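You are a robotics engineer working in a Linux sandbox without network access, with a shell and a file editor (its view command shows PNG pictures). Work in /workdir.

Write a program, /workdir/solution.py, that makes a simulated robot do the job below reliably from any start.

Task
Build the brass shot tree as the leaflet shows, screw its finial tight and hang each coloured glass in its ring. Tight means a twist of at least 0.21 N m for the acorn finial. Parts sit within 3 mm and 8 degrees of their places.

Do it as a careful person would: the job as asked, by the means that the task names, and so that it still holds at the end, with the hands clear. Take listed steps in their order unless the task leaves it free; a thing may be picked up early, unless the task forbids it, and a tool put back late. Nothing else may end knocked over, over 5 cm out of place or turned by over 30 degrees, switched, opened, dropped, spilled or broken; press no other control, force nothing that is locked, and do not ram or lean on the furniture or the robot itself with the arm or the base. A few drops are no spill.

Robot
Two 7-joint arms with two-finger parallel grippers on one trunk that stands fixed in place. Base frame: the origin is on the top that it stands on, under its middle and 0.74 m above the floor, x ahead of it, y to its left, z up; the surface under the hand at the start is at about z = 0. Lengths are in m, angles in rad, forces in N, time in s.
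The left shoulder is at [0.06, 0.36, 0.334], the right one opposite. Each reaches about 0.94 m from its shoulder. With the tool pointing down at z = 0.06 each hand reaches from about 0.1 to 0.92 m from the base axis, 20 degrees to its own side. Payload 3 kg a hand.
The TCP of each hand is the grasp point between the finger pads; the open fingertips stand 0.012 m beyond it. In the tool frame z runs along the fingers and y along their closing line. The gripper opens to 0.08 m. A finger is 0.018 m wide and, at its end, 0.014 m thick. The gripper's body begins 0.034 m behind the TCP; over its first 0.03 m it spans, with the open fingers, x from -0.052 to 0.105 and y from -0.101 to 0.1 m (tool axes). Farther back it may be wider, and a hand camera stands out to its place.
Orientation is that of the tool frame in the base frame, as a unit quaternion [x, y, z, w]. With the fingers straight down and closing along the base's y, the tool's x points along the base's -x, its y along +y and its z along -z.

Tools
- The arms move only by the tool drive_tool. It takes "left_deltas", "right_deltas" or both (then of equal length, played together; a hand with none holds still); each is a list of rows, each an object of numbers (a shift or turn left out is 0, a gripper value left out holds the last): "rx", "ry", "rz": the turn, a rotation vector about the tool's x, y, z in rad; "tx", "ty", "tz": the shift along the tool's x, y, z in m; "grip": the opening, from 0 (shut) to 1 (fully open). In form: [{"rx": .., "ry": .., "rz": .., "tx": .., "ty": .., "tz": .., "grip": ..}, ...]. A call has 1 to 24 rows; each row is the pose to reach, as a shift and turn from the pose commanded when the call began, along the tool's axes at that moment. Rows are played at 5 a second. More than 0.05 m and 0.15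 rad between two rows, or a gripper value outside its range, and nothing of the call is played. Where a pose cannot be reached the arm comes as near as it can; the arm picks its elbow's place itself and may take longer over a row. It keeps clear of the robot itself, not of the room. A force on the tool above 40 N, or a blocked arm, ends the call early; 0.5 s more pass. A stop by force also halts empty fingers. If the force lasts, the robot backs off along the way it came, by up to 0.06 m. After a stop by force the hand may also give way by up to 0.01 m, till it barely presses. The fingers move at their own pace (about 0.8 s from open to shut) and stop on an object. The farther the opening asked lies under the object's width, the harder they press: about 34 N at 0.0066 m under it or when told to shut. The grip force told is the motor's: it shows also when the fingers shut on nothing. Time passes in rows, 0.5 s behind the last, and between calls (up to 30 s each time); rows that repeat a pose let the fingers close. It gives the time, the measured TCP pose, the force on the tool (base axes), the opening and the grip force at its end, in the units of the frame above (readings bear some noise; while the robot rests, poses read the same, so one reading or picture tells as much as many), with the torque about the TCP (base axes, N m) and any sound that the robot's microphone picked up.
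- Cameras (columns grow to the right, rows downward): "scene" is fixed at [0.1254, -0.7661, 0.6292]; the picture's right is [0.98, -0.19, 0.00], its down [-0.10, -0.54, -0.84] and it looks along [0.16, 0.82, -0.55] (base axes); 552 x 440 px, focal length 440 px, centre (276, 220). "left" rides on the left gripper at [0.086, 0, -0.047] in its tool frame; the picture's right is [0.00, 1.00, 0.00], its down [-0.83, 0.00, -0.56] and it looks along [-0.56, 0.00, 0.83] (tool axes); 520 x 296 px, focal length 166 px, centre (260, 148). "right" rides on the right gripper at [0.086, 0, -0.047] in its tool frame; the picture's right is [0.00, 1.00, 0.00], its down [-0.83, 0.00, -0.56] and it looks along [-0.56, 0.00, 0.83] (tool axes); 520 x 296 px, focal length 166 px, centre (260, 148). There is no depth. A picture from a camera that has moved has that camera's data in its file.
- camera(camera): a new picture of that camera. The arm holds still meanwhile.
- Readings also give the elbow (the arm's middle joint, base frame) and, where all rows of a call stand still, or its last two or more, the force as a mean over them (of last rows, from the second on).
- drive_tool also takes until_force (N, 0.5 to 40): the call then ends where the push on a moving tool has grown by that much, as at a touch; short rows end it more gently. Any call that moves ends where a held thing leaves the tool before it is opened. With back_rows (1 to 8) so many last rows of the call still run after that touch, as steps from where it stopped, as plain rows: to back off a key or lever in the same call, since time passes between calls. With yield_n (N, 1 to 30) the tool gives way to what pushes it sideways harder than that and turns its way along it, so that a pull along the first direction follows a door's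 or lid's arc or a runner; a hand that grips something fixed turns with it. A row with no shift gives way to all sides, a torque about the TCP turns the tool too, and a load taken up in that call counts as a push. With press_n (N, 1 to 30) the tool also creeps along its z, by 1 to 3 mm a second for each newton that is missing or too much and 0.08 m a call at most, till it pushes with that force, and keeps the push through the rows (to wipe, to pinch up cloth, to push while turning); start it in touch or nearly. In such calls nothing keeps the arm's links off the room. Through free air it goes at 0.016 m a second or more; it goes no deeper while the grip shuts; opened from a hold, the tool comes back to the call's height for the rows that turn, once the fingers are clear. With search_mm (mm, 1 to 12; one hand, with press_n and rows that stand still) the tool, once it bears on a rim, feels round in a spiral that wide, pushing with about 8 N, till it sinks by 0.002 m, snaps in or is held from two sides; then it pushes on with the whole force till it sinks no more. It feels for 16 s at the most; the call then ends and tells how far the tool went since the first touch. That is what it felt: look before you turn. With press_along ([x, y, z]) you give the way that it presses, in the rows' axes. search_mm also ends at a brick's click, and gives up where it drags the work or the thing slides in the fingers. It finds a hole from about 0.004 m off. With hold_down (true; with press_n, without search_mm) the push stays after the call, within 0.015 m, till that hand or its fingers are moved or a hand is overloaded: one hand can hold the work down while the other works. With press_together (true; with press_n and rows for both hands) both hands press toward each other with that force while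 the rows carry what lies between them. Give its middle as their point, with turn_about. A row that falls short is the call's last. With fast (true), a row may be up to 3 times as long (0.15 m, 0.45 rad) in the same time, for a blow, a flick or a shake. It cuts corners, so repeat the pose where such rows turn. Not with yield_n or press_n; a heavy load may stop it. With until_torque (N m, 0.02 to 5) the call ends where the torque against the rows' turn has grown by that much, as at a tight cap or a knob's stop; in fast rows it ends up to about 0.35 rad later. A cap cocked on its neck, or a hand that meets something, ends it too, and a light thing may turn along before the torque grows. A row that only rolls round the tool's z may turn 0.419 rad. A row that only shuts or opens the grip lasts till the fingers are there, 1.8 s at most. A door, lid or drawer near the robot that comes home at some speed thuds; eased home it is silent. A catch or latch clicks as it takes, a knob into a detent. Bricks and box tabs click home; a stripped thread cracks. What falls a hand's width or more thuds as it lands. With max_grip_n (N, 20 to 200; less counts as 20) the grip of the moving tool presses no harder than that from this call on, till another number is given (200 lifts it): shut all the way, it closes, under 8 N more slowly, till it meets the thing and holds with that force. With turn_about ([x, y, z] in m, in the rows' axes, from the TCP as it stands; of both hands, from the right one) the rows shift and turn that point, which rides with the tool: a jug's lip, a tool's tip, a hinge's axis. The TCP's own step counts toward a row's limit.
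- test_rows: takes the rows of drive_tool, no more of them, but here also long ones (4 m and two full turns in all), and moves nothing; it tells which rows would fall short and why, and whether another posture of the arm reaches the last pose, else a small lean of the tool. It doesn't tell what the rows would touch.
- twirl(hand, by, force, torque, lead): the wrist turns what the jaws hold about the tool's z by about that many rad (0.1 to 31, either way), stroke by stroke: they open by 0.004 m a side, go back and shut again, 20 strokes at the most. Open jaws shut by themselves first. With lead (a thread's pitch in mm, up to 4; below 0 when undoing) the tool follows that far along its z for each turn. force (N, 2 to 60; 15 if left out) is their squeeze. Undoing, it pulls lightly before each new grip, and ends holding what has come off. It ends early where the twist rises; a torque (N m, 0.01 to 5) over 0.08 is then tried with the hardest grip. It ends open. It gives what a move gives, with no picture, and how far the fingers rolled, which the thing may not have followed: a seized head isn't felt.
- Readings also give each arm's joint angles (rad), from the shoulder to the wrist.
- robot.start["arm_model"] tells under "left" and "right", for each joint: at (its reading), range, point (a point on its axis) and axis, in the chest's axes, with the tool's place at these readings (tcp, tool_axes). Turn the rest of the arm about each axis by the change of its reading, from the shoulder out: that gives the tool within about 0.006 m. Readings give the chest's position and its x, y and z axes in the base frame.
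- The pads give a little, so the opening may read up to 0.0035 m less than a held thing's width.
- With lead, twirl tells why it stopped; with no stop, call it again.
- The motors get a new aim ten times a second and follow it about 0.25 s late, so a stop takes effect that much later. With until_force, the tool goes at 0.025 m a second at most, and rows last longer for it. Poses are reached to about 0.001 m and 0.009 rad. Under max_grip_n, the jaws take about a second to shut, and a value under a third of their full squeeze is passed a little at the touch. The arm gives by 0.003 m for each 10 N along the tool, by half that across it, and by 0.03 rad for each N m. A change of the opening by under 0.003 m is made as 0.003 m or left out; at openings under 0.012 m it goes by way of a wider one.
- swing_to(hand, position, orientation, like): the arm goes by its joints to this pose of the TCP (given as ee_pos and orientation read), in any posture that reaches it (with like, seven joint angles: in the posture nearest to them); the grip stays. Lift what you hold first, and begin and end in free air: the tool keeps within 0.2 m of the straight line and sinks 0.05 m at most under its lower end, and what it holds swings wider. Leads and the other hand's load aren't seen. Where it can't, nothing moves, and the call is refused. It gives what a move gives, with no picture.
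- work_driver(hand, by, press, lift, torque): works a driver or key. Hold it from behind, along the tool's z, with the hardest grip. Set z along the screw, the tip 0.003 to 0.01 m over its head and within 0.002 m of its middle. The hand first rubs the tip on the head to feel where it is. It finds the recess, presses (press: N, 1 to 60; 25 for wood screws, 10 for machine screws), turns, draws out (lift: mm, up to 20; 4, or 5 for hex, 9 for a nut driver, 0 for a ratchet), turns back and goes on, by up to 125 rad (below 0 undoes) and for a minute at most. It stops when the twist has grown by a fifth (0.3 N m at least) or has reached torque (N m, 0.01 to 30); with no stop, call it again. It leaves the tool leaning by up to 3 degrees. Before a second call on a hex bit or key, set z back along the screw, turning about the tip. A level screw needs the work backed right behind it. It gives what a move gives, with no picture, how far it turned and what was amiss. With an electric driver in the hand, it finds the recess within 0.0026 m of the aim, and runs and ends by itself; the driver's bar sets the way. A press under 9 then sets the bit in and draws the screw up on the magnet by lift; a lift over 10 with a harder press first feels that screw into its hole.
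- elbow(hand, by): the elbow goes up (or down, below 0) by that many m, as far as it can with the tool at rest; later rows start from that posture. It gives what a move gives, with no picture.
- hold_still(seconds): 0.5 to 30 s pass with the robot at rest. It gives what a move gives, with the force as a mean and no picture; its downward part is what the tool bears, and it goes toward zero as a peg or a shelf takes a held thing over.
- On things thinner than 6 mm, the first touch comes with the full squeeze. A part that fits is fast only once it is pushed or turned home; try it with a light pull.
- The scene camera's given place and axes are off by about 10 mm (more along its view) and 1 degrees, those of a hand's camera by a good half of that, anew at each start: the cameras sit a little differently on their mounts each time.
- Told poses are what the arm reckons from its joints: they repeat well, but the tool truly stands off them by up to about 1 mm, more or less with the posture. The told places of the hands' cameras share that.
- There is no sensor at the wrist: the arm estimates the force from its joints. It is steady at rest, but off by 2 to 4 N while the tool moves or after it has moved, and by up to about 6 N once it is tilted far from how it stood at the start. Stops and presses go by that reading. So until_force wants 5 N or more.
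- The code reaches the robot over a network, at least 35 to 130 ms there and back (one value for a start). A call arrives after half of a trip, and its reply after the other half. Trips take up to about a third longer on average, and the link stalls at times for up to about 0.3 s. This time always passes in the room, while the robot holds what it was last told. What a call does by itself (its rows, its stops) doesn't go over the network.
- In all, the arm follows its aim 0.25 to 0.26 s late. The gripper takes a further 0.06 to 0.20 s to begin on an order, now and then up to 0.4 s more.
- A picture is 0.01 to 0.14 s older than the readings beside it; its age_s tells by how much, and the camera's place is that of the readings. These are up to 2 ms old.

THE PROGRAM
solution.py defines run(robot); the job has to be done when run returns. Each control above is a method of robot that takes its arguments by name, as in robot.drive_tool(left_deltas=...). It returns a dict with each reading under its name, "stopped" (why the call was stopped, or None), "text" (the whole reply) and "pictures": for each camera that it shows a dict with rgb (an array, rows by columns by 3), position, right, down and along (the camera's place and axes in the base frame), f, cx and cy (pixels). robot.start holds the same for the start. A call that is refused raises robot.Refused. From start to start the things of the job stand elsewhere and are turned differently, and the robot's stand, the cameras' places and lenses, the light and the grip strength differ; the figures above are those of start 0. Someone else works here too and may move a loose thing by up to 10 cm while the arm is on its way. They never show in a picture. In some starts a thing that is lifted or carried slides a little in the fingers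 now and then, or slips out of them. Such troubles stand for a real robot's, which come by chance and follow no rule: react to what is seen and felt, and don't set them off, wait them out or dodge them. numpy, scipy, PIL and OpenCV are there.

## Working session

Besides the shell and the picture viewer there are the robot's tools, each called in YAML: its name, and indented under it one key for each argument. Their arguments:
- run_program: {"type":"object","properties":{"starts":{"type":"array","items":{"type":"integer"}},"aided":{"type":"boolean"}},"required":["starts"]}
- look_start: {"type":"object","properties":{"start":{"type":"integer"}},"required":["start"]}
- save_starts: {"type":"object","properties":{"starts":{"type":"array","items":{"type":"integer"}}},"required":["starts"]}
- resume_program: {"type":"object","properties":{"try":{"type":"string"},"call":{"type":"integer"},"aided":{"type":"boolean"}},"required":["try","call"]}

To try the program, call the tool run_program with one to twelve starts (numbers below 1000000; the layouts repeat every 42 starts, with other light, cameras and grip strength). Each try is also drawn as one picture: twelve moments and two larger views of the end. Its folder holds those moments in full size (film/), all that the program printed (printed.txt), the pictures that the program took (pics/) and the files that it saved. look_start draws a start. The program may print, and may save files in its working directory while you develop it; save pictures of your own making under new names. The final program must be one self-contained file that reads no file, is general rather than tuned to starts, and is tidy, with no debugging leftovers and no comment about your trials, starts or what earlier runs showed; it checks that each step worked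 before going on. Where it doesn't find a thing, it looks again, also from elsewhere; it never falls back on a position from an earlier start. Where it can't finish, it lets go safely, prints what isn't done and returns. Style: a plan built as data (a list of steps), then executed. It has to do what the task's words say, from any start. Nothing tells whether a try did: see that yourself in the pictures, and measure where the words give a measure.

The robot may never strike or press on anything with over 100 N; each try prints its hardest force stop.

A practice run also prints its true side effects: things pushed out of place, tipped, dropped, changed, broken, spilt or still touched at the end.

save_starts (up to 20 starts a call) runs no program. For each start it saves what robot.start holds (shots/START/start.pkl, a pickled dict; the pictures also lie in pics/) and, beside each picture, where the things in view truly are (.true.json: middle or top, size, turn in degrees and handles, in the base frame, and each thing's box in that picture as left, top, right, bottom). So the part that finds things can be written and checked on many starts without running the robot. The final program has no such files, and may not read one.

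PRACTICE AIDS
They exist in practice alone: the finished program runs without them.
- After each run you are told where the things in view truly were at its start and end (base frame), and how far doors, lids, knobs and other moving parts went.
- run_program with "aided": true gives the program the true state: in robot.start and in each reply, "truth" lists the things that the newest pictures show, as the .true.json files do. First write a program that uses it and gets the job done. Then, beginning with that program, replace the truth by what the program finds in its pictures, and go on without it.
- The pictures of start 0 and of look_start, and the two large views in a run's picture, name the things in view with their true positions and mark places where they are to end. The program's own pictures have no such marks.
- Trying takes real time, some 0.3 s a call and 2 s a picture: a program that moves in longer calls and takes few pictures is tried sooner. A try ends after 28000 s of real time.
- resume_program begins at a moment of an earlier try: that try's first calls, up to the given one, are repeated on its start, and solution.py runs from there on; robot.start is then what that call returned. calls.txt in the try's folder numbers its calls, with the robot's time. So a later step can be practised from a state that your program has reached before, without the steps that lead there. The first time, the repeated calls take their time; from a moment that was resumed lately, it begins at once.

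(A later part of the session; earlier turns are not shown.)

View /workdir/runs/060_start123/film.png

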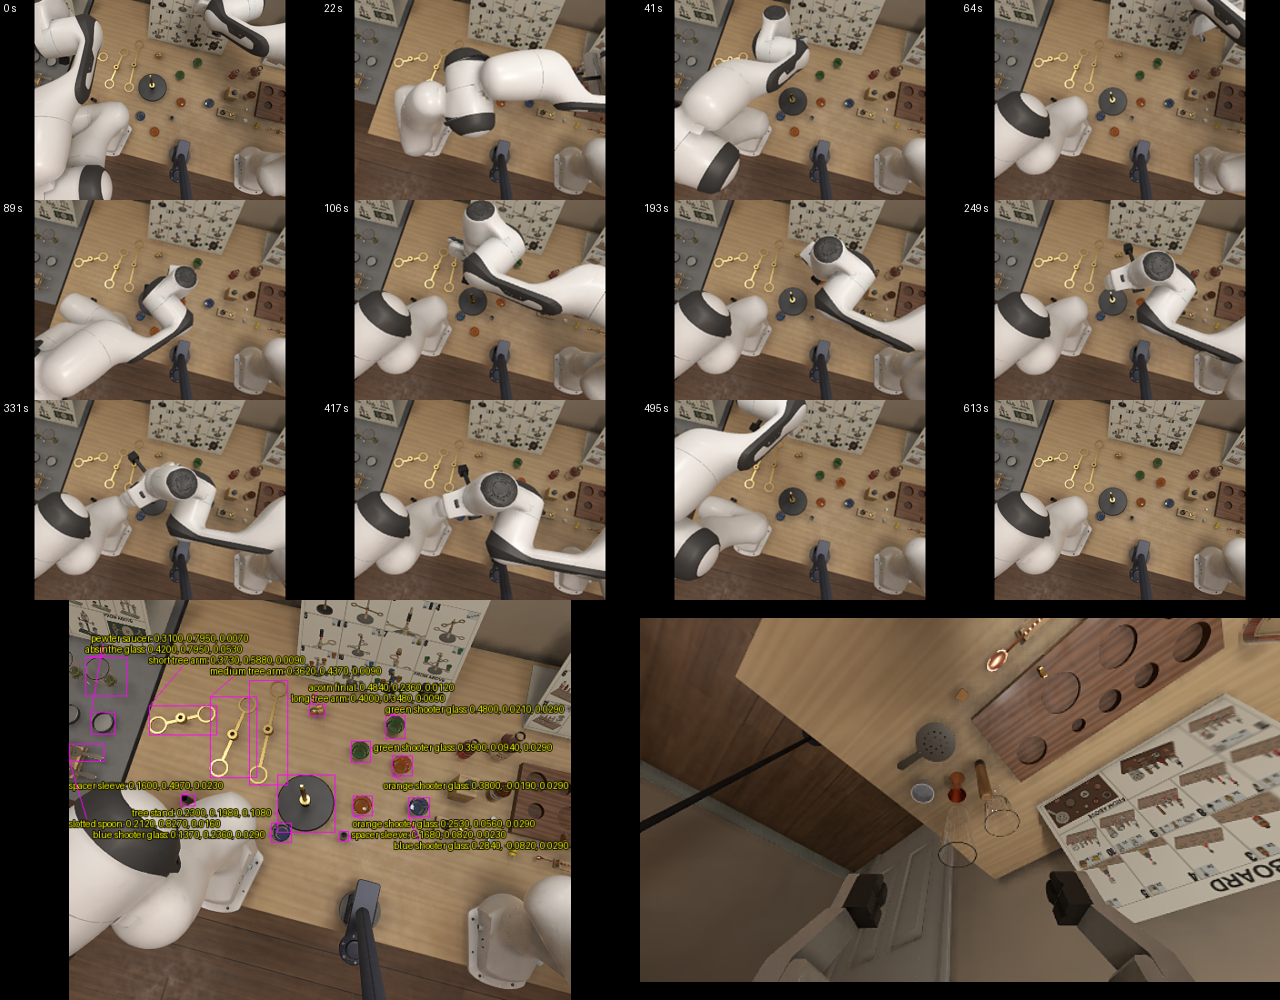

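```bash
cd /workdir/dev; cat src/g_grasp.py src/h_bench.py
```

```text
# ---------------------------------------------------------- grasps and places

TILTS = rad([0, -12, 12, -24, 24, -36, 36, -48, -62])
YAWS = rad(np.arange(0, 360, 15))


def tip_depth(tilt):
    """How far the fingertips reach under the TCP."""
    return 0.012 * abs(np.cos(tilt)) + 0.009 * abs(np.sin(tilt))


def span(thing, grip):
    """From where to where a thing's round body reaches along the closing line."""
    radius, z = thing.profile.T
    centre, side = grip.p[1] + z * grip.R[1, 2], radius * np.hypot(*grip.R[1, :2])
    return np.array([(centre - side).min(), (centre + side).max()])


def opening(thing, grip):
    return min(0.08, 0.002 * np.round((np.ptp(span(thing, grip)) + 0.018) / 0.002))


def askew(grip):
    return abs(grip.R[1, 2]) > 0.2


def grip_on(thing, tool):
    """A thing's pose in the tool frame, once the fingers have brought it midway between them."""
    grip = tool.inverse() @ thing.pose
    if askew(grip):
        return grip.shifted([0., -span(thing, grip).mean(), 0.])
    axis = grip.R[:, 2]
    square = turn(np.cross(axis, unit(axis * [1, 0, 1])))
    pivot = grip.p - axis * (axis @ grip.p)
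    return Pose(pivot * [1, 0, 1] + square @ (grip.p - pivot), square @ grip.R)


def holds_standing(thing):
    """Yields tool poses on a standing thing, each with its cost and a name for the grip that it gives."""
    for tilt, yaw in product(TILTS, YAWS):
        if thing.kind in REACH:
            skew = abs(wrap(yaw, np.pi))
            astride = skew < rad(35)
            if thing.upside_down and not astride:
                continue
            z = tip_depth(tilt) + (0.003 if astride else 0.0065)
            axes, name = tool_axes(thing.yaw + yaw, tilt), (tilt, yaw)
            cost = 16 * tilt ** 2 + 2 * (not astride) + 3 * (skew < rad(20))
        else:
            z = {'sleeve': 0.043, 'glass': 0.049, 'finial': 0.015}[thing.shape]
            axes, name, cost = tool_axes(yaw, tilt), tilt, 8 * tilt ** 2
        yield Pose(thing.middle + (z - thing.height / 2) * UP, axes), cost, name


def holds_lying(thing, rough):
    """The same on a lying thing; rough holds lie askew to its axis and only serve to move it."""
    axis, ground = thing.pose.R[:, 2], thing.balls()[:, 2].min().clip(0)
    waist = {'sleeve': 0.023, 'glass': 0.046, 'finial': 0.011}[thing.shape]
    for yaw in YAWS if rough else YAWS[::12]:
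        skew = abs(wrap(yaw, np.pi))
        point = thing.pose.p + axis * np.interp(skew, rad([25, 60]), [waist, thing.height / 2])
        for tilt in TILTS if skew > 0.1 else rad(np.arange(-60, 30, 6)):
            z = max(point[2], ground + tip_depth(tilt) + 0.002)
            tool = Pose(at_height(point, z), tool_axes(bearing(axis) + yaw, tilt))
            cost = 2 * tilt ** 2 + 6 * abs(np.sin(2 * skew)) + 2 * skew
            if thing.shape == 'glass' and (skew > 0.1 or tool.R[:, 2] @ axis > -0.24):
                cost += 15         # this hold can't stand it up
            yield tool, cost, (tilt, yaw)


def grasps(thing, rough=False):
    """Ways to take a thing. In rough ones the hand may stand off its middle: one finger pushes it to the other."""
    ways = []
    for goal, cost, name in holds_lying(thing, rough) if thing.lying else holds_standing(thing):
        grip = grip_on(thing, goal)
        way = Way(goal, cost, opening(thing, grip), load=grip.carry(thing.skin), note=name)
        wide = replace(way, cost=cost + 23, gap=min(way.gap + 0.024, 0.08))
        ways += [way] + [replace(wide, goal=goal.shifted(side * goal.R[:, 1])) for side in (0.0125, -0.0125) if rough]
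    return with_detours(ways)


def pinches(thing, dice):
    """Ways, drawn by chance, in which the fingertips just catch a lying thing; for where no proper hold has room."""
    axis, ways = thing.pose.R[:, 2], []
    for yaw, tilt, along, side, play in dice.uniform([0, -1.15, -2, -2, 2], [2 * np.pi, 0.8, 2, 2, 6], (9000, 5)):
        skew = abs(wrap(yaw, np.pi))
        along = np.clip(along, -1, 1) * np.interp(skew, rad([40, 70]), [1, 0])
        tool = Pose(thing.middle + along * thing.height / 2 * axis, tool_axes(bearing(axis) + yaw, tilt))
        low, high = span(thing, tool.inverse() @ thing.pose)
        gap = min(0.008 * int((high - low) / 0.008 + play), 0.08)
        across = (low + high) / 2 + np.clip(side, -1, 1) * max((gap - high + low) / 2 - 0.004, 0.)
        goal = tool.shifted(across * tool.R[:, 1] + (tip_depth(tilt) - 0.007) * UP)
        cost = 35 + 8 * abs(along) + 8 * np.sin(2 * skew)
        ways.append(Way(goal, cost, gap, load=grip_on(thing, goal).carry(thing.skin), note=(yaw, tilt)))
    p, R = np.array([way.goal.p for way in ways]), np.array([way.goal.R for way in ways])
    return with_detours(list(compress(ways, Space(thing.balls(), np.inf).ball_room(p, R, None) > 0.002)))


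def with_detours(ways):
    """Adds ways that first lead off to the side on which the hand leans."""
    detours = [replace(way, cost=way.cost + 8, out=(z * UP, z * UP - 0.08 * heading(bearing(way.goal.R[:, 2]))))
               for way in ways if way.goal.R[2, 2] > -0.954 for z in (0.022, 0.006)]
    return with_drift(ways + detours)


def with_drift(ways):
    """Adds, for ways near the robot, ones that keep off its shoulders as they rise."""
    return ways + [replace(way, cost=way.cost + 2, drift=0.1) for way in ways if way.goal.p[0] < 0.32]


def way_down(thing, grip, pose, cost, skin):
    """The way that puts a held thing in a pose."""
    return Way(pose @ grip.inverse(), cost, opening(thing, grip), load=grip.carry(skin), note=pose)


def spun(pose, angles):
    """A pose turned about the upright through its origin."""
    return [Pose(pose.p, turn(UP * angle) @ pose.R) for angle in angles]


# ------------------------------------------------------------------ the bench

class Bench:
    """The hands, what is known of the things about them, and the ways that follow from it."""

    def __init__(self, robot):
        readings = dict(robot.start)
        self.hands = [Hand(robot, name, readings) for name in HANDS]
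        shoulders = [hand.chain.shoulder for hand in self.hands]
        self.trunk = trunk_balls(shoulders)
        self.things, self.stand = [], None
        self.leaflets, self.clutter, self.wall = np.zeros((0, 4)), np.zeros((0, 4)), 0.8
        self.spots = np.zeros((0, 3))          # open table
        self.setbacks = 0                      # in the step at hand; with more of them the hands dare more
        self.dice = np.random.default_rng(0)
        self.berths = {}
        for hand, side in zip(self.hands, (1, -1)):
            pose = Pose(hand.chain.shoulder + [0.2, 0.38 * side, 0.06], tool_axes(side * rad(40)))
            self.berths[hand] = reachable_ways([Way(pose)], hand, Space(self.trunk, self.wall))[0]
        feet = padded(np.concatenate([segment(at_height(p, 0.), at_height(p, 0.14), 0.02) for p in shoulders]), 0.097)
        for hand, berth in self.berths.items():
            parked = hand.chain.bulk(berth.posture) + [0., 0., 0., 0.006]
            self.other(hand).bounds = np.concatenate([self.other(hand).bounds, feet, parked])

    def other(self, hand):
        return self.hands[hand is self.hands[0]]

    def besides(self, *things):
        """The other things whose places are known."""
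        return [thing for thing in self.things if not thing.lost and thing not in things]

    @property
    def tree(self):
        """The stand and what is on it."""
        return [self.stand] + [thing for thing in self.besides(self.stand) if thing.placed]

    @property
    def give(self):
        return GIVE * (self.setbacks > 1)

    @property
    def paring(self):
        return PARING * (self.setbacks > 4)

    def space(self, things, give=0.):
        clutter = self.clutter - [0., 0., 0., self.paring]
        balls = np.concatenate([self.trunk, self.leaflets, clutter, *(thing.balls() for thing in things)])
        return Space(balls - [0., 0., 0., max(give, self.give)], self.wall)

    def swing(self, way):
        hand = way.hand
        hand.rise()
        space = self.space(self.besides(hand.thing))
        space.balls = np.concatenate([space.balls, hand.bounds[:1], self.other(hand).balls()])
        hand.travel(way.corners()[-1], way.posture, space)

    def park(self, hand):
        if np.linalg.norm(hand.pose.p - self.berths[hand].corners()[-1].p) > 0.02:
            self.swing(self.berths[hand])

    def enter(self, plan):
        """Brings a hand, with the other one aside, to the entry of the way that plan() gives; tells that way.

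        Where the robot can't follow a way, it plans again."""
        for way in islice(iter(plan, None), 10):
            with suppress(FellShort):
                self.park(self.other(way.hand))
                self.swing(way)
                if way.goal.p[2] < SAFE_Z - 0.02:
                    way.hand.rehearse(way)
                return way
            way.hand.refused.append(way)
        return None

    def best(self, ways, things, hands=None):
        return next(best_ways(ways, self.hands if hands is None else hands, self.space(things)), None)

    def workable(self, thing, things, put, rough=False):
        """Yields ways to take a thing, among others, for whose grip put() has a way on; with the cost of both."""
        ways, onward = grasps(thing, rough), {}
        if rough and thing.lying and self.setbacks > 2:
            ways += pinches(thing, self.dice)
        for way in best_ways(ways, self.hands, self.space(things)):
            key = (way.hand, way.note)
            if key not in onward:
                onward[key] = put(way.hand, grip_on(thing, way.goal))
            if onward[key]:
                yield way, way.cost + onward[key].cost
            if len(onward) > (8 if any(way and way.cost < 30 for way in onward.values()) else 40):
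                return

    def choose(self, thing, put, rough):
        best, least = None, np.inf
        for way, cost in self.workable(thing, self.besides(thing), put, rough):
            if cost < least:
                best, least = way, cost
            if way.cost + 2 > least:
                break
        return best

    def blockers(self, thing, put, rough):
        """The fewest loose things that have to go before a thing can be taken."""
        spaces = {other: Space(other.balls(), np.inf) for other in self.besides(thing) if other.loose}
        ways = islice(self.workable(thing, self.besides(thing, *spaces), put, rough), 60)

        def hindering(way):
            return [other for other, room in spaces.items() if not (clear_ways([way], room) and load_fits(way, room))]

        return min((hindering(way) for way, _ in ways), key=len, default=[])

    def tree_passes(self, shift, space):
        """Whether the tree can slide by a shift, over open table and no nearer to things than is safe."""
        path, skin = segment(0 * shift, shift), np.concatenate([part.balls()[:, :3] for part in self.tree])
        room = space.load_room(path, np.tile(np.eye(3), (len(path), 1, 1)), skin)
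        rim = circle(DISC_RADIUS) + self.stand.pose.p + shift
        on_table = cKDTree(np.concatenate([self.spots, skin])[:, :2]).query(rim[:, :2])[0].max() < 0.045
        return on_table and room.min() > min(room[0] - 0.002, 0.006)

    def way_to_slide(self, arm, shift):
        """A way to take the tree by an arm: by a ring's far wall or by the glass in it, with the fingers in line."""
        reach = REACH[arm.kind]
        for side in (1, -1):
            ring = arm.pose.carry(np.array([side * reach, 0., 0.]))
            glass = [part for part in self.tree if apart(part.pose.p, ring) < 0.01]
            x, z, gap = (reach, 0.02, 0.066) if glass else (reach + (RING_IN + RING_OUT) / 2, 0.006, 0.02)
            ways = [Way(arm.pose @ Pose(np.array([side * x, 0., z]), tool_axes(yaw, tilt)), 8 * tilt ** 2, gap)
                    for yaw, tilt in product(rad([90, -90] + [65, -65, 115, -115] * len(glass)), TILTS[:5])]
            others = self.besides(arm, *glass)
            for way in best_ways(ways, self.hands, self.space(others)):
                there = replace(way, goal=way.goal.shifted(shift))
                if self.best([there], [other for other in others if not other.placed], [way.hand]):
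                    return way
        return None

    def way_on(self, step, thing, things, hand, grip, give=0.):
        """The best way to bring a held thing to its place on the tree; its note is the thing's pose at the end."""
        place, skin, space = step.place(things), thing.skin, self.space(things, give)
        if step.action == 'hang':
            if not rad(-54) < np.arctan2(-grip.R[0, 2], -grip.R[2, 2]) < rad(45):    # the camera has to see the ring
                return None
            lifts, skin = [0.005], skin[skin[:, 2] > GLASS_STEP]
        else:
            post = next(other for other in things if other.kind == 'stand')
            space.balls = space.balls[apart(space.balls, place.p) > 0.012]
            skin = skin[np.hypot(skin[:, 0], skin[:, 1]) > 0.02]
            lifts, tool = np.arange(0.001, max(HEX_TOP - 0.008 - place.p[2], 0.0025), 0.001), place @ grip.inverse()
            p, R = tool.p + np.outer(lifts, UP), np.tile(tool.R, (len(lifts), 1, 1))
            room = Space(post.balls(), np.inf).hand_room(p, R, None)
            lifts = lifts[np.minimum.accumulate(room[::-1])[::-1] >= TIGHT][:41:20]
        poses = spun(place, (0., np.pi) if thing.kind in REACH else YAWS)
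        ways = [way_down(thing, grip, pose.shifted(lift * UP), 5. * k, skin)
                for (k, lift), pose in product(enumerate(lifts), poses)]
        return next(best_ways(with_drift(ways), [hand], space), None)

    def way_aside(self, thing, rest, hand, grip):
        """The best way to put a held thing down on open table: upright if it can be, else as it lay or hangs."""
        others = self.besides(thing)
        space, spots = self.space(others), self.spots
        low = space.balls[space.balls[:, 2] < 0.15]
        room = np.min([cKDTree(low[low[:, 3] == size, :2]).query(spots[:, :2])[0] - size
                       for size in np.unique(low[:, 3])], 0)
        from_post = apart(spots, self.stand.pose.p)
        cost = (200 * (0.1 - room).clip(0) + 300 * (0.25 - from_post).clip(0) + 15 * from_post
                + 40 * abs(spots[:, 0] - 0.38) + 99 * (apart(spots, rest.middle) < 0.03))
        for other in others:
            if other.lying:
                cost += 200 * (0.14 - apart(spots, other.middle)).clip(0)
        dangling = Pose(np.zeros(3), tool_axes(0.)) @ grip
        attitudes = [(dangling.shifted(UP * max(0.012, -dangling.carry(thing.skin)[:, 2].min())), 120.)]
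        if rest.upright or (rest.lying and thing.shape != 'finial' and not askew(grip)):
            attitudes.append((Pose(np.zeros(3)), 0.))
        if rest.lying:
            attitudes.append((Pose(resting(thing, UP, REST_TILTS[thing.shape][1]).p * UP, rest.pose.R), 40.))
        if rest.upside_down:
            attitudes.append((resting(thing, UP, np.pi), 0.))
        # on its side, it is best taken again with its top toward the middle of the table
        options = [(pose, cost[k] + extra + 6 * pose.R[1, 2] * np.sign(spots[k, 1]))
                   for k in np.argsort(cost)[:90:3] for attitude, extra in attitudes
                   for pose in spun(attitude.shifted(spots[k] * [1, 1, 0]), YAWS[::2])]
        p, R = np.array([pose.p for pose, _ in options]), np.array([pose.R for pose, _ in options])
        overhang = cKDTree(spots[:, :2]).query((thing.skin @ R.transpose(0, 2, 1) + p[:, None])[..., :2])[0].max(1)
        options = list(compress(options, (overhang < 0.045) & (space.load_room(p, R, thing.skin) > 0.012)))
        ways = [way_down(thing, grip, pose, cost, thing.skin) for pose, cost in options + [(rest.pose, 90.)]]
        ways = [way for way in ways if way.goal.p[2] > tip_depth(np.arccos(way.goal.R[2, 2].clip(-1, 1))) - 0.002]
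        return next(best_ways(ways, [hand], space), None)
```

```bash
cd /workdir/dev; cat src/c_things.py src/d_plan.py
```

```text
# -------------------------------------------------------------------- things

REACH = {'long arm': 0.1265, 'medium arm': 0.0975, 'short arm': 0.0685}    # hub to a ring's middle
COLOURS = ('green glass', 'orange glass', 'blue glass')
RING_OUT, RING_IN, BAR_HALF, PLATE = 0.0246, 0.0198, 0.004, 0.004
DISC_RADIUS, DISC_TOP, COLLAR_TOP, HEX_TOP, STUD_FOOT, STUD_TOP = 0.075, 0.014, 0.058, 0.1985, 0.2025, 0.216
HEX_CORNER, STUD_RADIUS = 0.0063, 0.0035
GLASS_STEP = 0.035                                                          # its foot hangs so far under a ring's top
PROFILES = {                                                                # (radius, height) of what is round
    'hub': [(0.0139, 0.), (0.0137, 0.0178)],
    'sleeve': [(0.0098, 0.), (0.0098, 0.046)],
    'glass': [(0.0156, 0.0005), (0.0182, 0.028), (0.022, 0.0325), (0.0237, 0.058)],
    'finial': [(0.0138, 0.), (0.0139, 0.016), (0.008, 0.019), (0.0105, 0.024), (0.011, 0.028),
               (0.0095, 0.034), (0.006, 0.039), (0.001, 0.041)],
    'stand': [(DISC_RADIUS, 0.), (DISC_RADIUS, DISC_TOP), (0.013, DISC_TOP + 1e-4), (0.013, COLLAR_TOP),
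              (0.0055, COLLAR_TOP + 1e-4), (0.0055, HEX_TOP), (STUD_RADIUS, STUD_FOOT), (STUD_RADIUS, STUD_TOP)]}
REST_TILTS = {'hub': rad([0, 180]), 'finial': rad([0, 102]), 'sleeve': rad([0, 90]), 'glass': rad([0, 79, 180])}


def circle(radius, z=0., x=0., step=0.008):
    n = max(6, int(2 * np.pi * radius / step))
    return radius * heading(np.arange(n) * 2 * np.pi / n) + [x, 0., z]


def segment(a, b, step=0.008):
    return np.linspace(a, b, int(np.linalg.norm(np.subtract(b, a)) / step) + 2)


def padded(points, radius):
    """Points as balls: rows of x, y, z and radius."""
    return np.column_stack([points, np.full(len(points), radius)])


@dataclass(eq=False)
class Thing:
    """Its frame lies in the middle of its underside, z along its axis, x along an arm's bar."""
    kind: str
    pose: Pose
    placed: bool = False           # part of the tree
    lost: bool = False             # last seen at its pose, but no longer there

    @property
    def shape(self):
        return 'hub' if self.kind in REACH else 'glass' if self.kind in COLOURS else self.kind

    @property
    def profile(self):
        return np.array(PROFILES[self.shape])

    @property
    def height(self):
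        return self.profile[-1, 1]

    @property
    def middle(self):
        return self.pose.p + self.pose.R[:, 2] * self.height / 2

    @property
    def yaw(self):
        return bearing(self.pose.R[:, 0])

    @property
    def upright(self):
        return bool(self.pose.R[2, 2] > 0.9)

    @property
    def upside_down(self):
        return bool(self.pose.R[2, 2] < -0.9)

    @property
    def lying(self):
        return not self.upright and not self.upside_down

    @property
    def loose(self):
        return not self.placed and not self.lost

    def radius_at(self, z):
        return np.interp(z, self.profile[:, 1], self.profile[:, 0])

    def overlaps(self, other):
        girth = sum(thing.radius_at(thing.height / 2) for thing in (self, other))
        return np.linalg.norm(self.middle - other.middle) < 0.7 * girth

    @property
    def skin(self):
        return skin_of(self.kind)

    def balls(self):
        return padded(self.pose.carry(self.skin), 0.001)


@lru_cache(None)
def skin_of(kind):
    """Points all over a thing, in its own frame."""
    thing = Thing(kind, None)
    levels = np.linspace(0, thing.height, int(thing.height / 0.012) + 2)
    points = [circle(thing.radius_at(z), z, step=0.01) for z in levels]
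    if kind in REACH:
        reach = REACH[kind]
        points += [circle(RING_OUT, PLATE / 2, side * reach) for side in (1, -1)]
        points += [segment([RING_OUT - reach, y, PLATE / 2], [reach - RING_OUT, y, PLATE / 2], 0.012)
                   for y in (BAR_HALF, -BAR_HALF)]
    if kind == 'stand':
        points += [circle(r, DISC_TOP, step=0.012) for r in (0.035, 0.055, DISC_RADIUS)]
    return np.concatenate(points)


def standing(point, yaw=0., z=0.):
    return Pose(at_height(point, z), turn(UP * yaw))


def resting(thing, point, tilt):
    """A round thing that touches the table, with its middle over a point and its axis tilted toward x."""
    radius, z = thing.profile.T
    R = turn([0, tilt, 0])
    foot = at_height(point, 0.) - R[:, 2] * thing.height / 2
    return Pose(at_height(foot, (radius * abs(R[2, 0]) - z * R[2, 2]).max()), R)


def trunk_balls(shoulders):
    """The robot's own fixed parts: the pole with its foot and plate, and the arms' feet."""
    parts = [padded(segment([0., 0., 0.1], [-0.19, 0., 0.9], 0.02), 0.022),
             np.array([[0., 0., 0., 0.056], [0., 0., 0.025, 0.047], [0., 0., 0.05, 0.047]])]
    parts += [padded(segment([-0.11, y, 0.083], [0.066, y, 0.083], 0.014), 0.015) for y in (-0.016, 0., 0.016)]
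    for shoulder in shoulders:
        parts += [padded(segment(at_height(shoulder, 0.), at_height(shoulder, 0.1), 0.04), 0.085),
                  padded(segment(at_height(shoulder, 0.15), shoulder, 0.04), 0.07)]
        parts += [padded(np.array([at_height(shoulder, 0.02) + [x, y, 0.] for x in (-0.1, -0.05, 0.)]), 0.065)
                  for y in (-0.04, 0.04)]
    return np.concatenate(parts)


# ------------------------------------------------------- clearance and reach

SAFE_Z = 0.35          # the TCP swings at this height, over all that stands about
TIGHT, ROOMY = 0.005, 0.025
GIVE = 0.003           # of the clearance, where there is no other way
PARING = 0.012         # and of the padding round what stands about, as the last resort
HAND_BOXES = [         # tool frame, lowest and highest corner
    [(-0.024, -0.104, -0.06), (0.024, 0.104, -0.034)], [(-0.033, -0.104, -0.12), (0.033, 0.104, -0.06)],
    [(-0.053, -0.022, -0.09), (0., 0.022, -0.043)], [(0.07, -0.018, -0.085), (0.107, 0.018, -0.045)],
    [(0., -0.012, -0.11), (0.09, 0.012, -0.07)], [(-0.045, -0.045, -0.17), (0.045, 0.045, -0.1)],
    [(0., 0., -0.15), (0.075, 0.08, -0.105)]]


def hand_boxes(gap):
    """With no gap given, the fingers are left out."""
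    if gap is None:
        return np.array(HAND_BOXES, np.float32)
    fingers = [[(-0.009, -gap / 2 - 0.015, -0.012), (0.009, gap / 2 + 0.015, 0.012)],
               [(-0.011, -gap / 2 - 0.027, -0.034), (0.011, gap / 2 + 0.027, -0.008)]]
    return np.array(fingers + HAND_BOXES, np.float32)


@dataclass
class Space:
    """What a hand has to keep clear of: balls, the table and the wall ahead."""
    balls: np.ndarray
    wall: float

    def around(self, points, distance):
        low, high = points.min(0) - distance, points.max(0) + distance
        centre, radius = self.balls[:, :3], self.balls[:, 3:]
        return self.balls[((centre + radius > low) & (centre - radius < high)).all(1)].astype(np.float32)

    def hand_room(self, p, R, gap):
        """Clearance of the hand in each pose; the fingertips may come down to the table."""
        corners = np.array([c for box in hand_boxes(gap)[1:] for c in product(*box.T)])
        corners = corners @ R.transpose(0, 2, 1) + p[:, None]
        return np.min([corners[..., 2].min(1), self.wall - corners[..., 0].max(1), self.ball_room(p, R, gap)], 0)

    def ball_room(self, p, R, gap, rounding=0.):
        """The same from the balls alone; the hand's edges may be taken as rounded."""
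        boxes, room = hand_boxes(gap), np.full(len(p), ROOMY)
        bevel = np.minimum(rounding, np.ptp(boxes, axis=1).min(1) / 2)
        low, high = boxes[:, 0] + bevel[:, None], boxes[:, 1] - bevel[:, None]
        balls = self.around(p - 0.07 * R[:, :, 2], 0.16)
        for start in range(0, len(p) if len(balls) else 0, 256):
            chunk = slice(start, start + 256)
            local = ((balls[:, :3] - p[chunk, None]) @ R[chunk]).astype(np.float32)
            margin = balls[:, 3:] + ROOMY
            within = (local + margin > boxes[:, 0].min(0)) & (local - margin < boxes[:, 1].max(0))
            pose, ball = np.nonzero(within.all(2))
            near = local[pose, ball][:, None]
            outside = np.maximum(np.maximum(low - near, near - high), 0)
            np.minimum.at(room, pose + start, (np.sqrt((outside ** 2).sum(2)) - bevel).min(1) - balls[ball, 3])
        return room

    def load_room(self, p, R, load):
        """Clearance of a held thing, given as points in the tool frame."""
        points = load @ R.transpose(0, 2, 1) + p[:, None]
        balls = self.around(points.reshape(-1, 3), ROOMY)
        room = np.full(len(p), ROOMY)
        for radius in np.unique(balls[:, 3]):
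            distance = cKDTree(balls[balls[:, 3] == radius, :3]).query(points, distance_upper_bound=radius + ROOMY)[0]
            room = np.minimum(room, distance.min(1) - radius)
        return room

    def arm_room(self, chain, q):
        centre, radius = chain.balls(q)[:, chain.SHOULDER_BALLS:], chain.radius[chain.SHOULDER_BALLS:]
        room = np.minimum(centre[..., 2] - radius, self.wall - centre[..., 0] - radius).min(1).clip(None, ROOMY)
        for size in np.unique(self.balls[:, 3]):
            tree = cKDTree(self.balls[self.balls[:, 3] == size, :3])
            distance = tree.query(centre, distance_upper_bound=size + radius.max() + ROOMY)[0]
            room = np.minimum(room, (distance - radius).min(1) - size)
        return room


@dataclass
class Way:
    """A hand's way between the swinging height and a goal, given from the goal outward."""
    goal: Pose
    cost: float = 0.
    gap: float = 0.08              # between the fingers
    out: tuple = ()                # corners on the way out, as shifts from the goal
    drift: float = 0.              # how far ahead it goes as it rises to the swinging height
    load: np.ndarray = None        # points of a held thing, in the tool frame
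    note: object = None
    hand: object = None
    posture: np.ndarray = None     # at the entry

    def corners(self):
        poses = [self.goal] + [self.goal.shifted(shift) for shift in self.out]
        top = max(SAFE_Z, poses[-1].p[2] + 0.01)
        over = poses[-1].at_height(min(top, poses[-1].p[2] + 0.07))
        return poses + [over, over.at_height(top).shifted([self.drift, 0., 0.])]

    def same_as(self, other):
        return (np.allclose(self.goal.p, other.goal.p, atol=0.002) and np.allclose(self.goal.R, other.goal.R, atol=0.03)
                and np.allclose(self.samples(), other.samples(), atol=0.002))

    def samples(self, n=12):
        corners = np.array([pose.p for pose in self.corners()])
        length = np.r_[0, np.cumsum(np.linalg.norm(np.diff(corners, axis=0), axis=1))]
        return np.stack([np.interp(np.linspace(0, 1, n) ** 1.4 * length[-1], length, c) for c in corners.T], 1)


def cost_of(way):
    return way.cost


def crowding(room):
    return np.where(room < TIGHT, np.inf, 12 * (1 - room / ROOMY) ** 2)


def clear_ways(ways, space):
    """Those ways on which the hand touches nothing, with the cost of a tight squeeze added."""
    clear = []
    for gap in {way.gap for way in ways}:
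        alike = [way for way in ways if way.gap == gap]
        room = space.hand_room(np.array([w.goal.p for w in alike]), np.array([w.goal.R for w in alike]), gap)
        for way in compress(alike, room >= TIGHT):
            p = way.samples()
            cost = crowding(space.hand_room(p, np.tile(way.goal.R, (len(p), 1, 1)), gap).min())
            clear += [replace(way, cost=way.cost + cost)] if cost < np.inf else []
    return clear


def reachable_ways(ways, hand, space):
    """Those ways that the arm can follow, each with its best posture and the cost of that added."""
    ways = [way for way in ways if not any(map(way.same_as, hand.refused))]
    if not ways:
        return []
    chain, gap = hand.chain, min(way.gap for way in ways)
    p, R = np.array([way.samples() for way in ways]), np.array([way.goal.R for way in ways])
    q = chain.seeds(p[:, 0], R).reshape(-1, 7)
    index = np.repeat(np.arange(len(ways)), len(q) // len(ways))
    room = Space(hand.bounds, np.inf).ball_room(p.reshape(-1, 3), np.repeat(R, p.shape[1], 0), gap, 0.024)
    cost, doubt = np.zeros(len(q)), crowding(room.reshape(len(ways), -1).min(1))
    space = Space(np.concatenate([space.balls, hand.bounds]), space.wall)
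    for snag in hand.snags:
        near = np.linalg.norm(p - snag.p, axis=2).min(1) < 0.05
        doubt += 40 * near / (1 + (np.linalg.norm(rotvec(R @ snag.R.T), axis=1) / rad(20)) ** 2)
    for k in range(p.shape[1]):
        q, reached = chain.follow(q, p[index, k], R[index], *((3, 1e-4) if k else (22, 2e-3)))
        cost = np.maximum(cost, chain.strain(q) + crowding(space.arm_room(chain, q) - 0.004))
        keep = reached & (cost < 60) & (doubt[index] < np.inf)
        q, index, cost = q[keep], index[keep], cost[keep]
        if not len(q):
            return []
    cost += doubt[index]
    best = [np.where(index == i, cost, np.inf).argmin() for i in np.unique(index)]
    return [replace(ways[index[k]], cost=ways[index[k]].cost + cost[k], hand=hand, posture=q[k]) for k in best]


def load_fits(way, space):
    """Whether a held thing keeps clear of all that it doesn't already lie against at the goal."""
    if way.load is None or not len(way.load):
        return True
    p = way.samples(60)
    against = cKDTree(way.goal.carry(way.load)).query(space.balls[:, :3])[0] < space.balls[:, 3] + 0.007
    rest = Space(space.balls[~against], space.wall)
    return rest.load_room(p, np.repeat(way.goal.R[None], len(p), 0), way.load).min() > 0.004


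def best_ways(ways, hands, space, batch=48):
    """Yields the ways that work, roughly the cheapest first."""
    ways = sorted(ways, key=cost_of)
    found = []
    for start in range(0, len(ways), batch):
        clear = clear_ways(ways[start:start + batch], space)
        for hand in hands:
            found += reachable_ways(clear, hand, space)
        found.sort(key=cost_of)
        bound = ways[start + batch].cost + 3 if start + batch < len(ways) else np.inf
        while found and found[0].cost <= bound:
            way = found.pop(0)
            if load_fits(way, space):
                yield way


def joint_path(postures, step):
    """Postures on the straight ways between some, the first left out."""
    return np.concatenate([np.linspace(a, b, int(np.abs(b - a)[:6].max() / step + abs(b - a)[6] / step / 3) + 2)[1:]
                           for a, b in zip(postures, postures[1:])])


def routes(hand, goal, space):
    """Yields lists of postures over which an arm swings clear of everything, the shorter first."""
    chain, start = hand.chain, hand.read('joint angles')

    def room(q):
        p, R, _ = chain.forward(q)
        free = np.minimum(space.hand_room(p, R, hand.gap), space.arm_room(chain, q))
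        if hand.thing:
            free = np.minimum(free, space.load_room(p, R, hand.grip.carry(hand.thing.skin)) - 0.002)
        return free.min()

    needed = min(0.02, room(np.array([start, goal])) - 0.002)
    scatter = np.random.default_rng(0).normal(size=(240, 7)) * np.linspace(0.1, 0.7, 240)[:, None]
    vias = np.clip((start + goal) / 2 + scatter * [1, 1, 1, 1, 1, 1, 2], chain.low + 0.15, chain.high - 0.15)
    options = [[start, goal]] + [[start, via, goal] for via in vias[chain.forward(vias)[0][:, 2] > SAFE_Z]]
    for postures in options:
        if room(np.array(postures)) >= needed and room(joint_path(postures, 0.06)) >= needed:
            yield joint_path(postures, 1.3)
```

```bash
cd /workdir/dev; cat mock.py; cat dbg.py; ls /workdir/shots | head -60 | tr '\n' ' '
```

```text
# kinematic mock of the robot and stub eyes: tests the job layer on all layouts
import sys,time,pickle,glob,json,traceback
exec(''.join(open(f).read() for f in sorted(glob.glob('/workdir/dev/src/*.py')))); exec(open('/workdir/dev/x_truth.py').read())
sys.path.insert(0,'/workdir/dev'); import util
class Mock:
    class Refused(Exception): pass
    def __init__(s,n):
        s.start=util.load(n); s.r={k:v for k,v in s.start.items() if k not in('pictures','truth')}; s.ch={h:Chain(s.start['arm_model'][h],np.array(s.start['chest position'])) for h in HANDS}; s.calls=0; s.pics=0; s.job=None; s.notes=[]
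    def pose(s,h): return Pose(np.array(s.r[h+'_ee_pos']),Rotation.from_quat(s.r[h+'_orientation']).as_matrix())
    def put(s,h,P,q):
        q2,ok=s.ch[h].follow(np.array(q)[None],P.p[None],P.R[None],8)
        if not ok[0]: s.notes.append('unreached'); p,R,_=s.ch[h].forward(q2); P=Pose(p[0],R[0])
        s.r[h+'_ee_pos']=P.p.tolist(); s.r[h+'_orientation']=Rotation.from_matrix(P.R).as_quat().tolist(); s.r[h+'_joint angles']=q2[0].tolist()
    def reply(s,stopped=None): s.calls+=1; return dict(s.r,stopped=stopped,text='')
    def drive_tool(s,**k):
        for h in HANDS:
            P=s.pose(h); last=Pose(np.zeros(3))
            rows=k.get(h+'_deltas',[]); assert len(rows)<=24
            for r in rows:
                d=Pose(np.array([r['tx'],r['ty'],r['tz']]),turn([r['rx'],r['ry'],r['rz']])); assert np.linalg.norm(d.p-last.p)<=0.05; last=d
                s.put(h,P@d,s.r[h+'_joint angles']); H=s.job.bench.hands[HANDS.index(h)]
                if H.thing and H.thing.kind=='finial':
                    f=(P@d@H.grip).p; off=apart(f,s.job.bench.stand.pose.p); floor=STUD_TOP if off>0.003 else 0.2115
                    if off<0.02 and f[2]<floor: s.put(h,(P@d).shifted((floor-f[2])*UP),s.r[h+'_joint angles']); return s.reply('force')
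                if 'grip' in r:
                    g=r['grip']*0.08
                    if g==0:
                        t=min(s.job.bench.things,key=lambda t:np.linalg.norm(t.middle-P.p)); g=np.ptp(span(t,P.inverse()@t.pose)); s.notes.append(h[0].upper()+':'+t.kind.split()[0][:3]+('%+d'%np.degrees(np.arctan2(-P.R[2,0],-P.R[2,2])) if P.R[2,2]>-0.999 else ''))
                    s.r[h+'_finger_gap']=g
        return s.reply()
    def swing_to(s,hand,position,orientation,like): s.put(hand,Pose(np.array(position),Rotation.from_quat(orientation).as_matrix()),like); return s.reply()
    def test_rows(s,**k): return dict(stopped=None,text='every row is in reach')
    def twirl(s,**k): return s.reply('the twist at the wrist rose to the torque asked for')
class V:
    def edges(s,*a): return [[0]*99]
class StubEyes(Eyes):
    def look(s,hand): v=V(); v.hand=hand; hand.robot.pics+=1; return v
    def survey(s,stray):
        b=s.bench; s.tour(); T=s.T; C=[]; L=[]
        b.things=[from_truth(t,s.dir) for t in T if t['name'] in NAMES]; b.stand=[t for t in b.things if t.kind=='stand'][0]; b.stand.placed=True
        for k in set(PARTS):
            for _ in range(PARTS.count(k)-sum(t.kind==k for t in b.things)): b.hands[0].robot.notes.append('(no '+k+')'); b.things.append(Thing(k,standing(max(raster([[0.2,-0.3],[0.45,0.4]],0.02).reshape(-1,3),key=lambda p:min(apart(t.balls(),p).min() for t in b.things)))))
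        for t in T:
            if 'leaflet' in t['name']: L.append(leaflet_balls(standing([t['centre'][0]-0.0965,t['centre'][1]],wrap(rad(t['yaw']+90),np.pi)))); b.wall=t['centre'][0]+0.11 if 'tree' in t['name'] else b.wall
            elif t['name'] not in NAMES and max(t['size'][:2])<0.1 and t['foot_top_z'][1]>0.035:
                r=max(t['size'][:2])/2+0.008; top=max(0.08,t['foot_top_z'][1]+0.01)
                C+=[padded(circle(rr,z,step=0.012)+at_height(t['centre'],0),0.008) for rr,z in [(r,z) for z in np.arange(top,0,-0.012)]+[(r/2,top)]]
        b.leaflets=np.concatenate(L or [np.zeros((0,4))]); b.clutter=np.concatenate(C) if C else np.zeros((0,4)); s.look_at_post()
        P=np.concatenate([t.balls() for t in b.things]); b.spots=raster([[0.05,P[:,1].min()+0.01],[0.55,P[:,1].max()]],0.02).reshape(-1,3)
    def confirm(s,thing,*a,**k): thing.lost=False; return True
    def check_neighbours(s,*a): pass
    def search(s,thing): thing.lost=False
    def check_grip(s,v): return True
    def sight(s,step,v): return step.place(s.bench.things)
def trial(n,direction=None):
    m=Mock(n); job=m.job=Job(m); e=job.eyes=StubEyes(job.bench); e.T=util.truth(n); e.dir=np.random.default_rng(n+SEED).uniform(0,6.28) if direction is None else direction; t0=time.time(); TT=[]
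    try:
        for step in PLAN: t1=time.time(); job.carry_out(step); TT.append(time.time()-t1)
        job.let_go(); res='ok'
    except Trouble as t: res='FAIL '+str(t)
    print(n,res,'calls',m.calls,'pics',m.pics,'cpu %.0f (lay %.0f)'%(time.time()-t0,TT[1]),*m.notes,flush=True); return job
SEED=int(sys.argv[2]) if len(sys.argv)>2 else 0; TRIES=4
if __name__=='__main__':
    for n in eval(sys.argv[1]): trial(n)


# ---- development logging
import pickle, time, traceback, copy
NAMES={'tree stand':'stand','long tree arm':'long arm','medium tree arm':'medium arm','short tree arm':'short arm','spacer sleeve':'sleeve','acorn finial':'finial',
 'green shooter glass':'green glass','orange shooter glass':'orange glass','blue shooter glass':'blue glass'}
LOG=[]; TXT=[]; G={}
def note(*a): TXT.append(' '.join(map(str,a)))
_print=print
def print(*a): _print(f'[{G["spy"].n}]',*a); note('!!',*a)
def mm(v): return '('+' '.join('%.1f'%(x*1e3) for x in v)+')'
class Spy:
    def __init__(s,robot): s.r=robot; s.Refused=robot.Refused; s.start=robot.start; s.n=0; s.truth=None
    def __getattr__(s,name):
        def f(**k):
            s.n+=1
            try: rep=getattr(s.r,name)(**k)
            except s.Refused as e: note(f'    [{s.n}] {name} REFUSED',str(e)[:300]); raise
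            if name=='camera': s.truth=rep.get('truth'); s.pic=rep['pictures'][k['camera']]; return rep
            if name=='test_rows':
                if 'short' in rep['text']: note(f'    [{s.n}] test_rows',rep['text'][:300])
                return rep
            h=k.get('hand') or ('left' if 'left_deltas' in k else 'right')
            ex=[l for l in rep['text'].split('\n') if not l.startswith(('left_','right_','chest','clock','left joints','right joints','stops so far'))]
            note(f'    [{s.n}] {name[:5]} {h[0]} {rep[h+"_ee_pos"]} F{rep[h+"_contact_force"]} g{rep[h+"_finger_gap"]} t{rep["clock"]}',k.get('until_force',''),*[e[:330] for e in ex])
            if name=='twirl': note('        T',rep[h+'_torque'],rep[h+'_finger_force'])
            return rep
        return f
def true_err(thing):
    T=[t for t in G['spy'].truth or [] if NAMES.get(t['name'])==thing.kind]
    if not T: return ''
    mid=thing.middle if thing.kind!='stand' else thing.pose.p
    t=min(T,key=lambda t:np.linalg.norm(mid-t['centre'])); e=mid-t['centre']
    if thing.kind=='stand': e[2]=0
    y=' yaw %.1f'%wrap(np.degrees(thing.yaw)-t['yaw'],60 if thing.kind=='stand' else 180) if thing.kind in REACH or thing.kind=='stand' else ''
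    return f'ERR {mm(e)}{y} tilt {np.degrees(np.arccos(thing.pose.R[2,2].clip(-1,1))):.0f}/{t["tilt"]}'
def hook(cls,name):
    def deco(f):
        old=getattr(cls,name); setattr(cls,name,lambda s,*a,**k:f(old,s,*a,**k))
    return deco
@hook(Eyes,'look')
def _(old,s,hand):
    v=old(s,hand); b=s.bench; p=dict(G['spy'].pic); p['rgb']=cv2.imencode('.png',np.asarray(p['rgb']))[1]
    fl=lambda P:P and (P.p.copy(),P.R.copy())
    LOG.append(dict(call=G['spy'].n,hand=hand.name,step=G.get('step'),pic=p,truth=G['spy'].truth,readings={k:x for k,x in hand.readings.items() if k not in('pictures','text','truth')},
        mount=fl(hand.mount),colour=hand.table_colour,things=[(t.kind,fl(t.pose),t.placed,t.lost) for t in b.things],held=b.things.index(hand.thing) if hand.thing else None,grip=fl(hand.grip),bodies=v.bodies.astype(np.float32),uses=[]))
    v.index=len(LOG)-1; note(f'    [{G["spy"].n}] pic {v.index} {hand.name}'); return v
def use(views,what,thing):
    if len(views)==1: LOG[views[0].index]['uses'].append((what,G['job'].bench.things.index(thing)))
@hook(Eyes,'confirm')
def _(old,s,thing,views,*a,**k):
    p=thing.middle; r=old(s,thing,views,*a,**k); use(views,'confirm',thing)
    note('  confirm',thing.kind,r,'like %.2f'%(likeness(thing,views,s.bench.besides(thing)) or -1),'shift',mm(thing.middle-p),true_err(thing)); return r
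@hook(Eyes,'check_grip')
def _(old,s,view):
    h=view.hand; g=h.grip; r=old(s,view); use([view],'grip',h.thing); d=h.grip@g.inverse()
    note('  grip',h.thing.kind,r,'sup %.2f/%d'%support(h.thing,[view],s.bench.besides(h.thing)),'slide',mm(d.p),np.degrees(rotvec(d.R)).round(1),true_err(h.thing)); return r
@hook(Eyes,'sight')
def _(old,s,step,view):
    b=s.bench; p=step.place(b.things).p; base=next(t for t in b.things if t.kind==step.on); use([view],'sight',base); r=old(s,step,view)
    note('  sight',step.on,'sup %.2f/%d'%support(base,[view],b.besides(base)),'shift',mm(r.p-p),true_err(base)); return r
@hook(Eyes,'check_neighbours')
def _(old,s,view,point):
    b=s.bench; old(s,view,point); out=[]
    for t in b.things:
        if not t.placed and t is not view.hand.thing and 0.01<apart(t.middle,point)<0.2:
            o=b.besides(t); out.append('%s %.2f:%.2f%s'%(t.kind[:3],in_sight(t,view,o),likeness(fit(t,[view],o),[view],o) or -1,' LOST'*int(t.lost)))
    note('  neighbours',*out)
@hook(Eyes,'pick_out')
def _(old,s,thing,views,corners,least):
    p=thing.middle; r=old(s,thing,views,corners,least); print('pick_out',thing.kind,r,'like %.2f'%(likeness(thing,views,s.bench.besides(thing)) or -1),'from',mm(p),'to',mm(thing.middle),'tilt %.0f'%np.degrees(np.arccos(thing.pose.R[2,2].clip(-1,1))),true_err(thing)); return r
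@hook(Eyes,'survey')
def _(old,s,stray):
    old(s,stray); b=s.bench; G['world']=(b.leaflets,b.clutter,b.spots,b.wall)
    G['spy'].truth=list({(t['name'],tuple(t['centre'])):t for l in LOG for t in l['truth'] or []}.values())
    for t in b.things: note('  found',t.kind,mm(t.middle),true_err(t))
    note('  wall',b.wall,'clutter',len(b.clutter),'spots',len(b.spots),*[mm(h.mount.p) for h in b.hands])
@hook(Job,'grasp')
def _(old,s,thing,w):
    R=w.goal.R; note('  GRASP',thing.kind,w.hand.name,mm(w.goal.p),'yaw %.0f tilt %.0f cost %.1f out %d'%(np.degrees(bearing(R[:,1]))-90,np.degrees(np.arctan2(-R[2,0],-R[2,2])),w.cost,len(w.out))); return old(s,thing,w)
@hook(Job,'set_aside')
def _(old,s,thing,*a): print('aside',thing.kind); return old(s,thing,*a)
@hook(Job,'carry_out')
def _(old,s,step):
    G['job']=s; G['step']=str(step); note('STEP',step,'call',G['spy'].n,'cpu %.0f'%time.process_time()); return old(s,step)
_run=run
def run(robot):
    G['spy']=Spy(robot)
    try: _run(G['spy'])
    except Exception: _print(traceback.format_exc())
    finally:
        pickle.dump(dict(log=LOG,world=G.get('world')),open('log.pkl','wb')); open('log.txt','w').write('\n'.join(TXT)+'\n')
0 1 10 11 12 13 14 15 16 17 18 19 2 20 21 22 23 24 25 26 27 28 29 3 30 31 32 33 34 35 36 37 38 39 4 40 41 42 43 5 6 7 8 9 
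```

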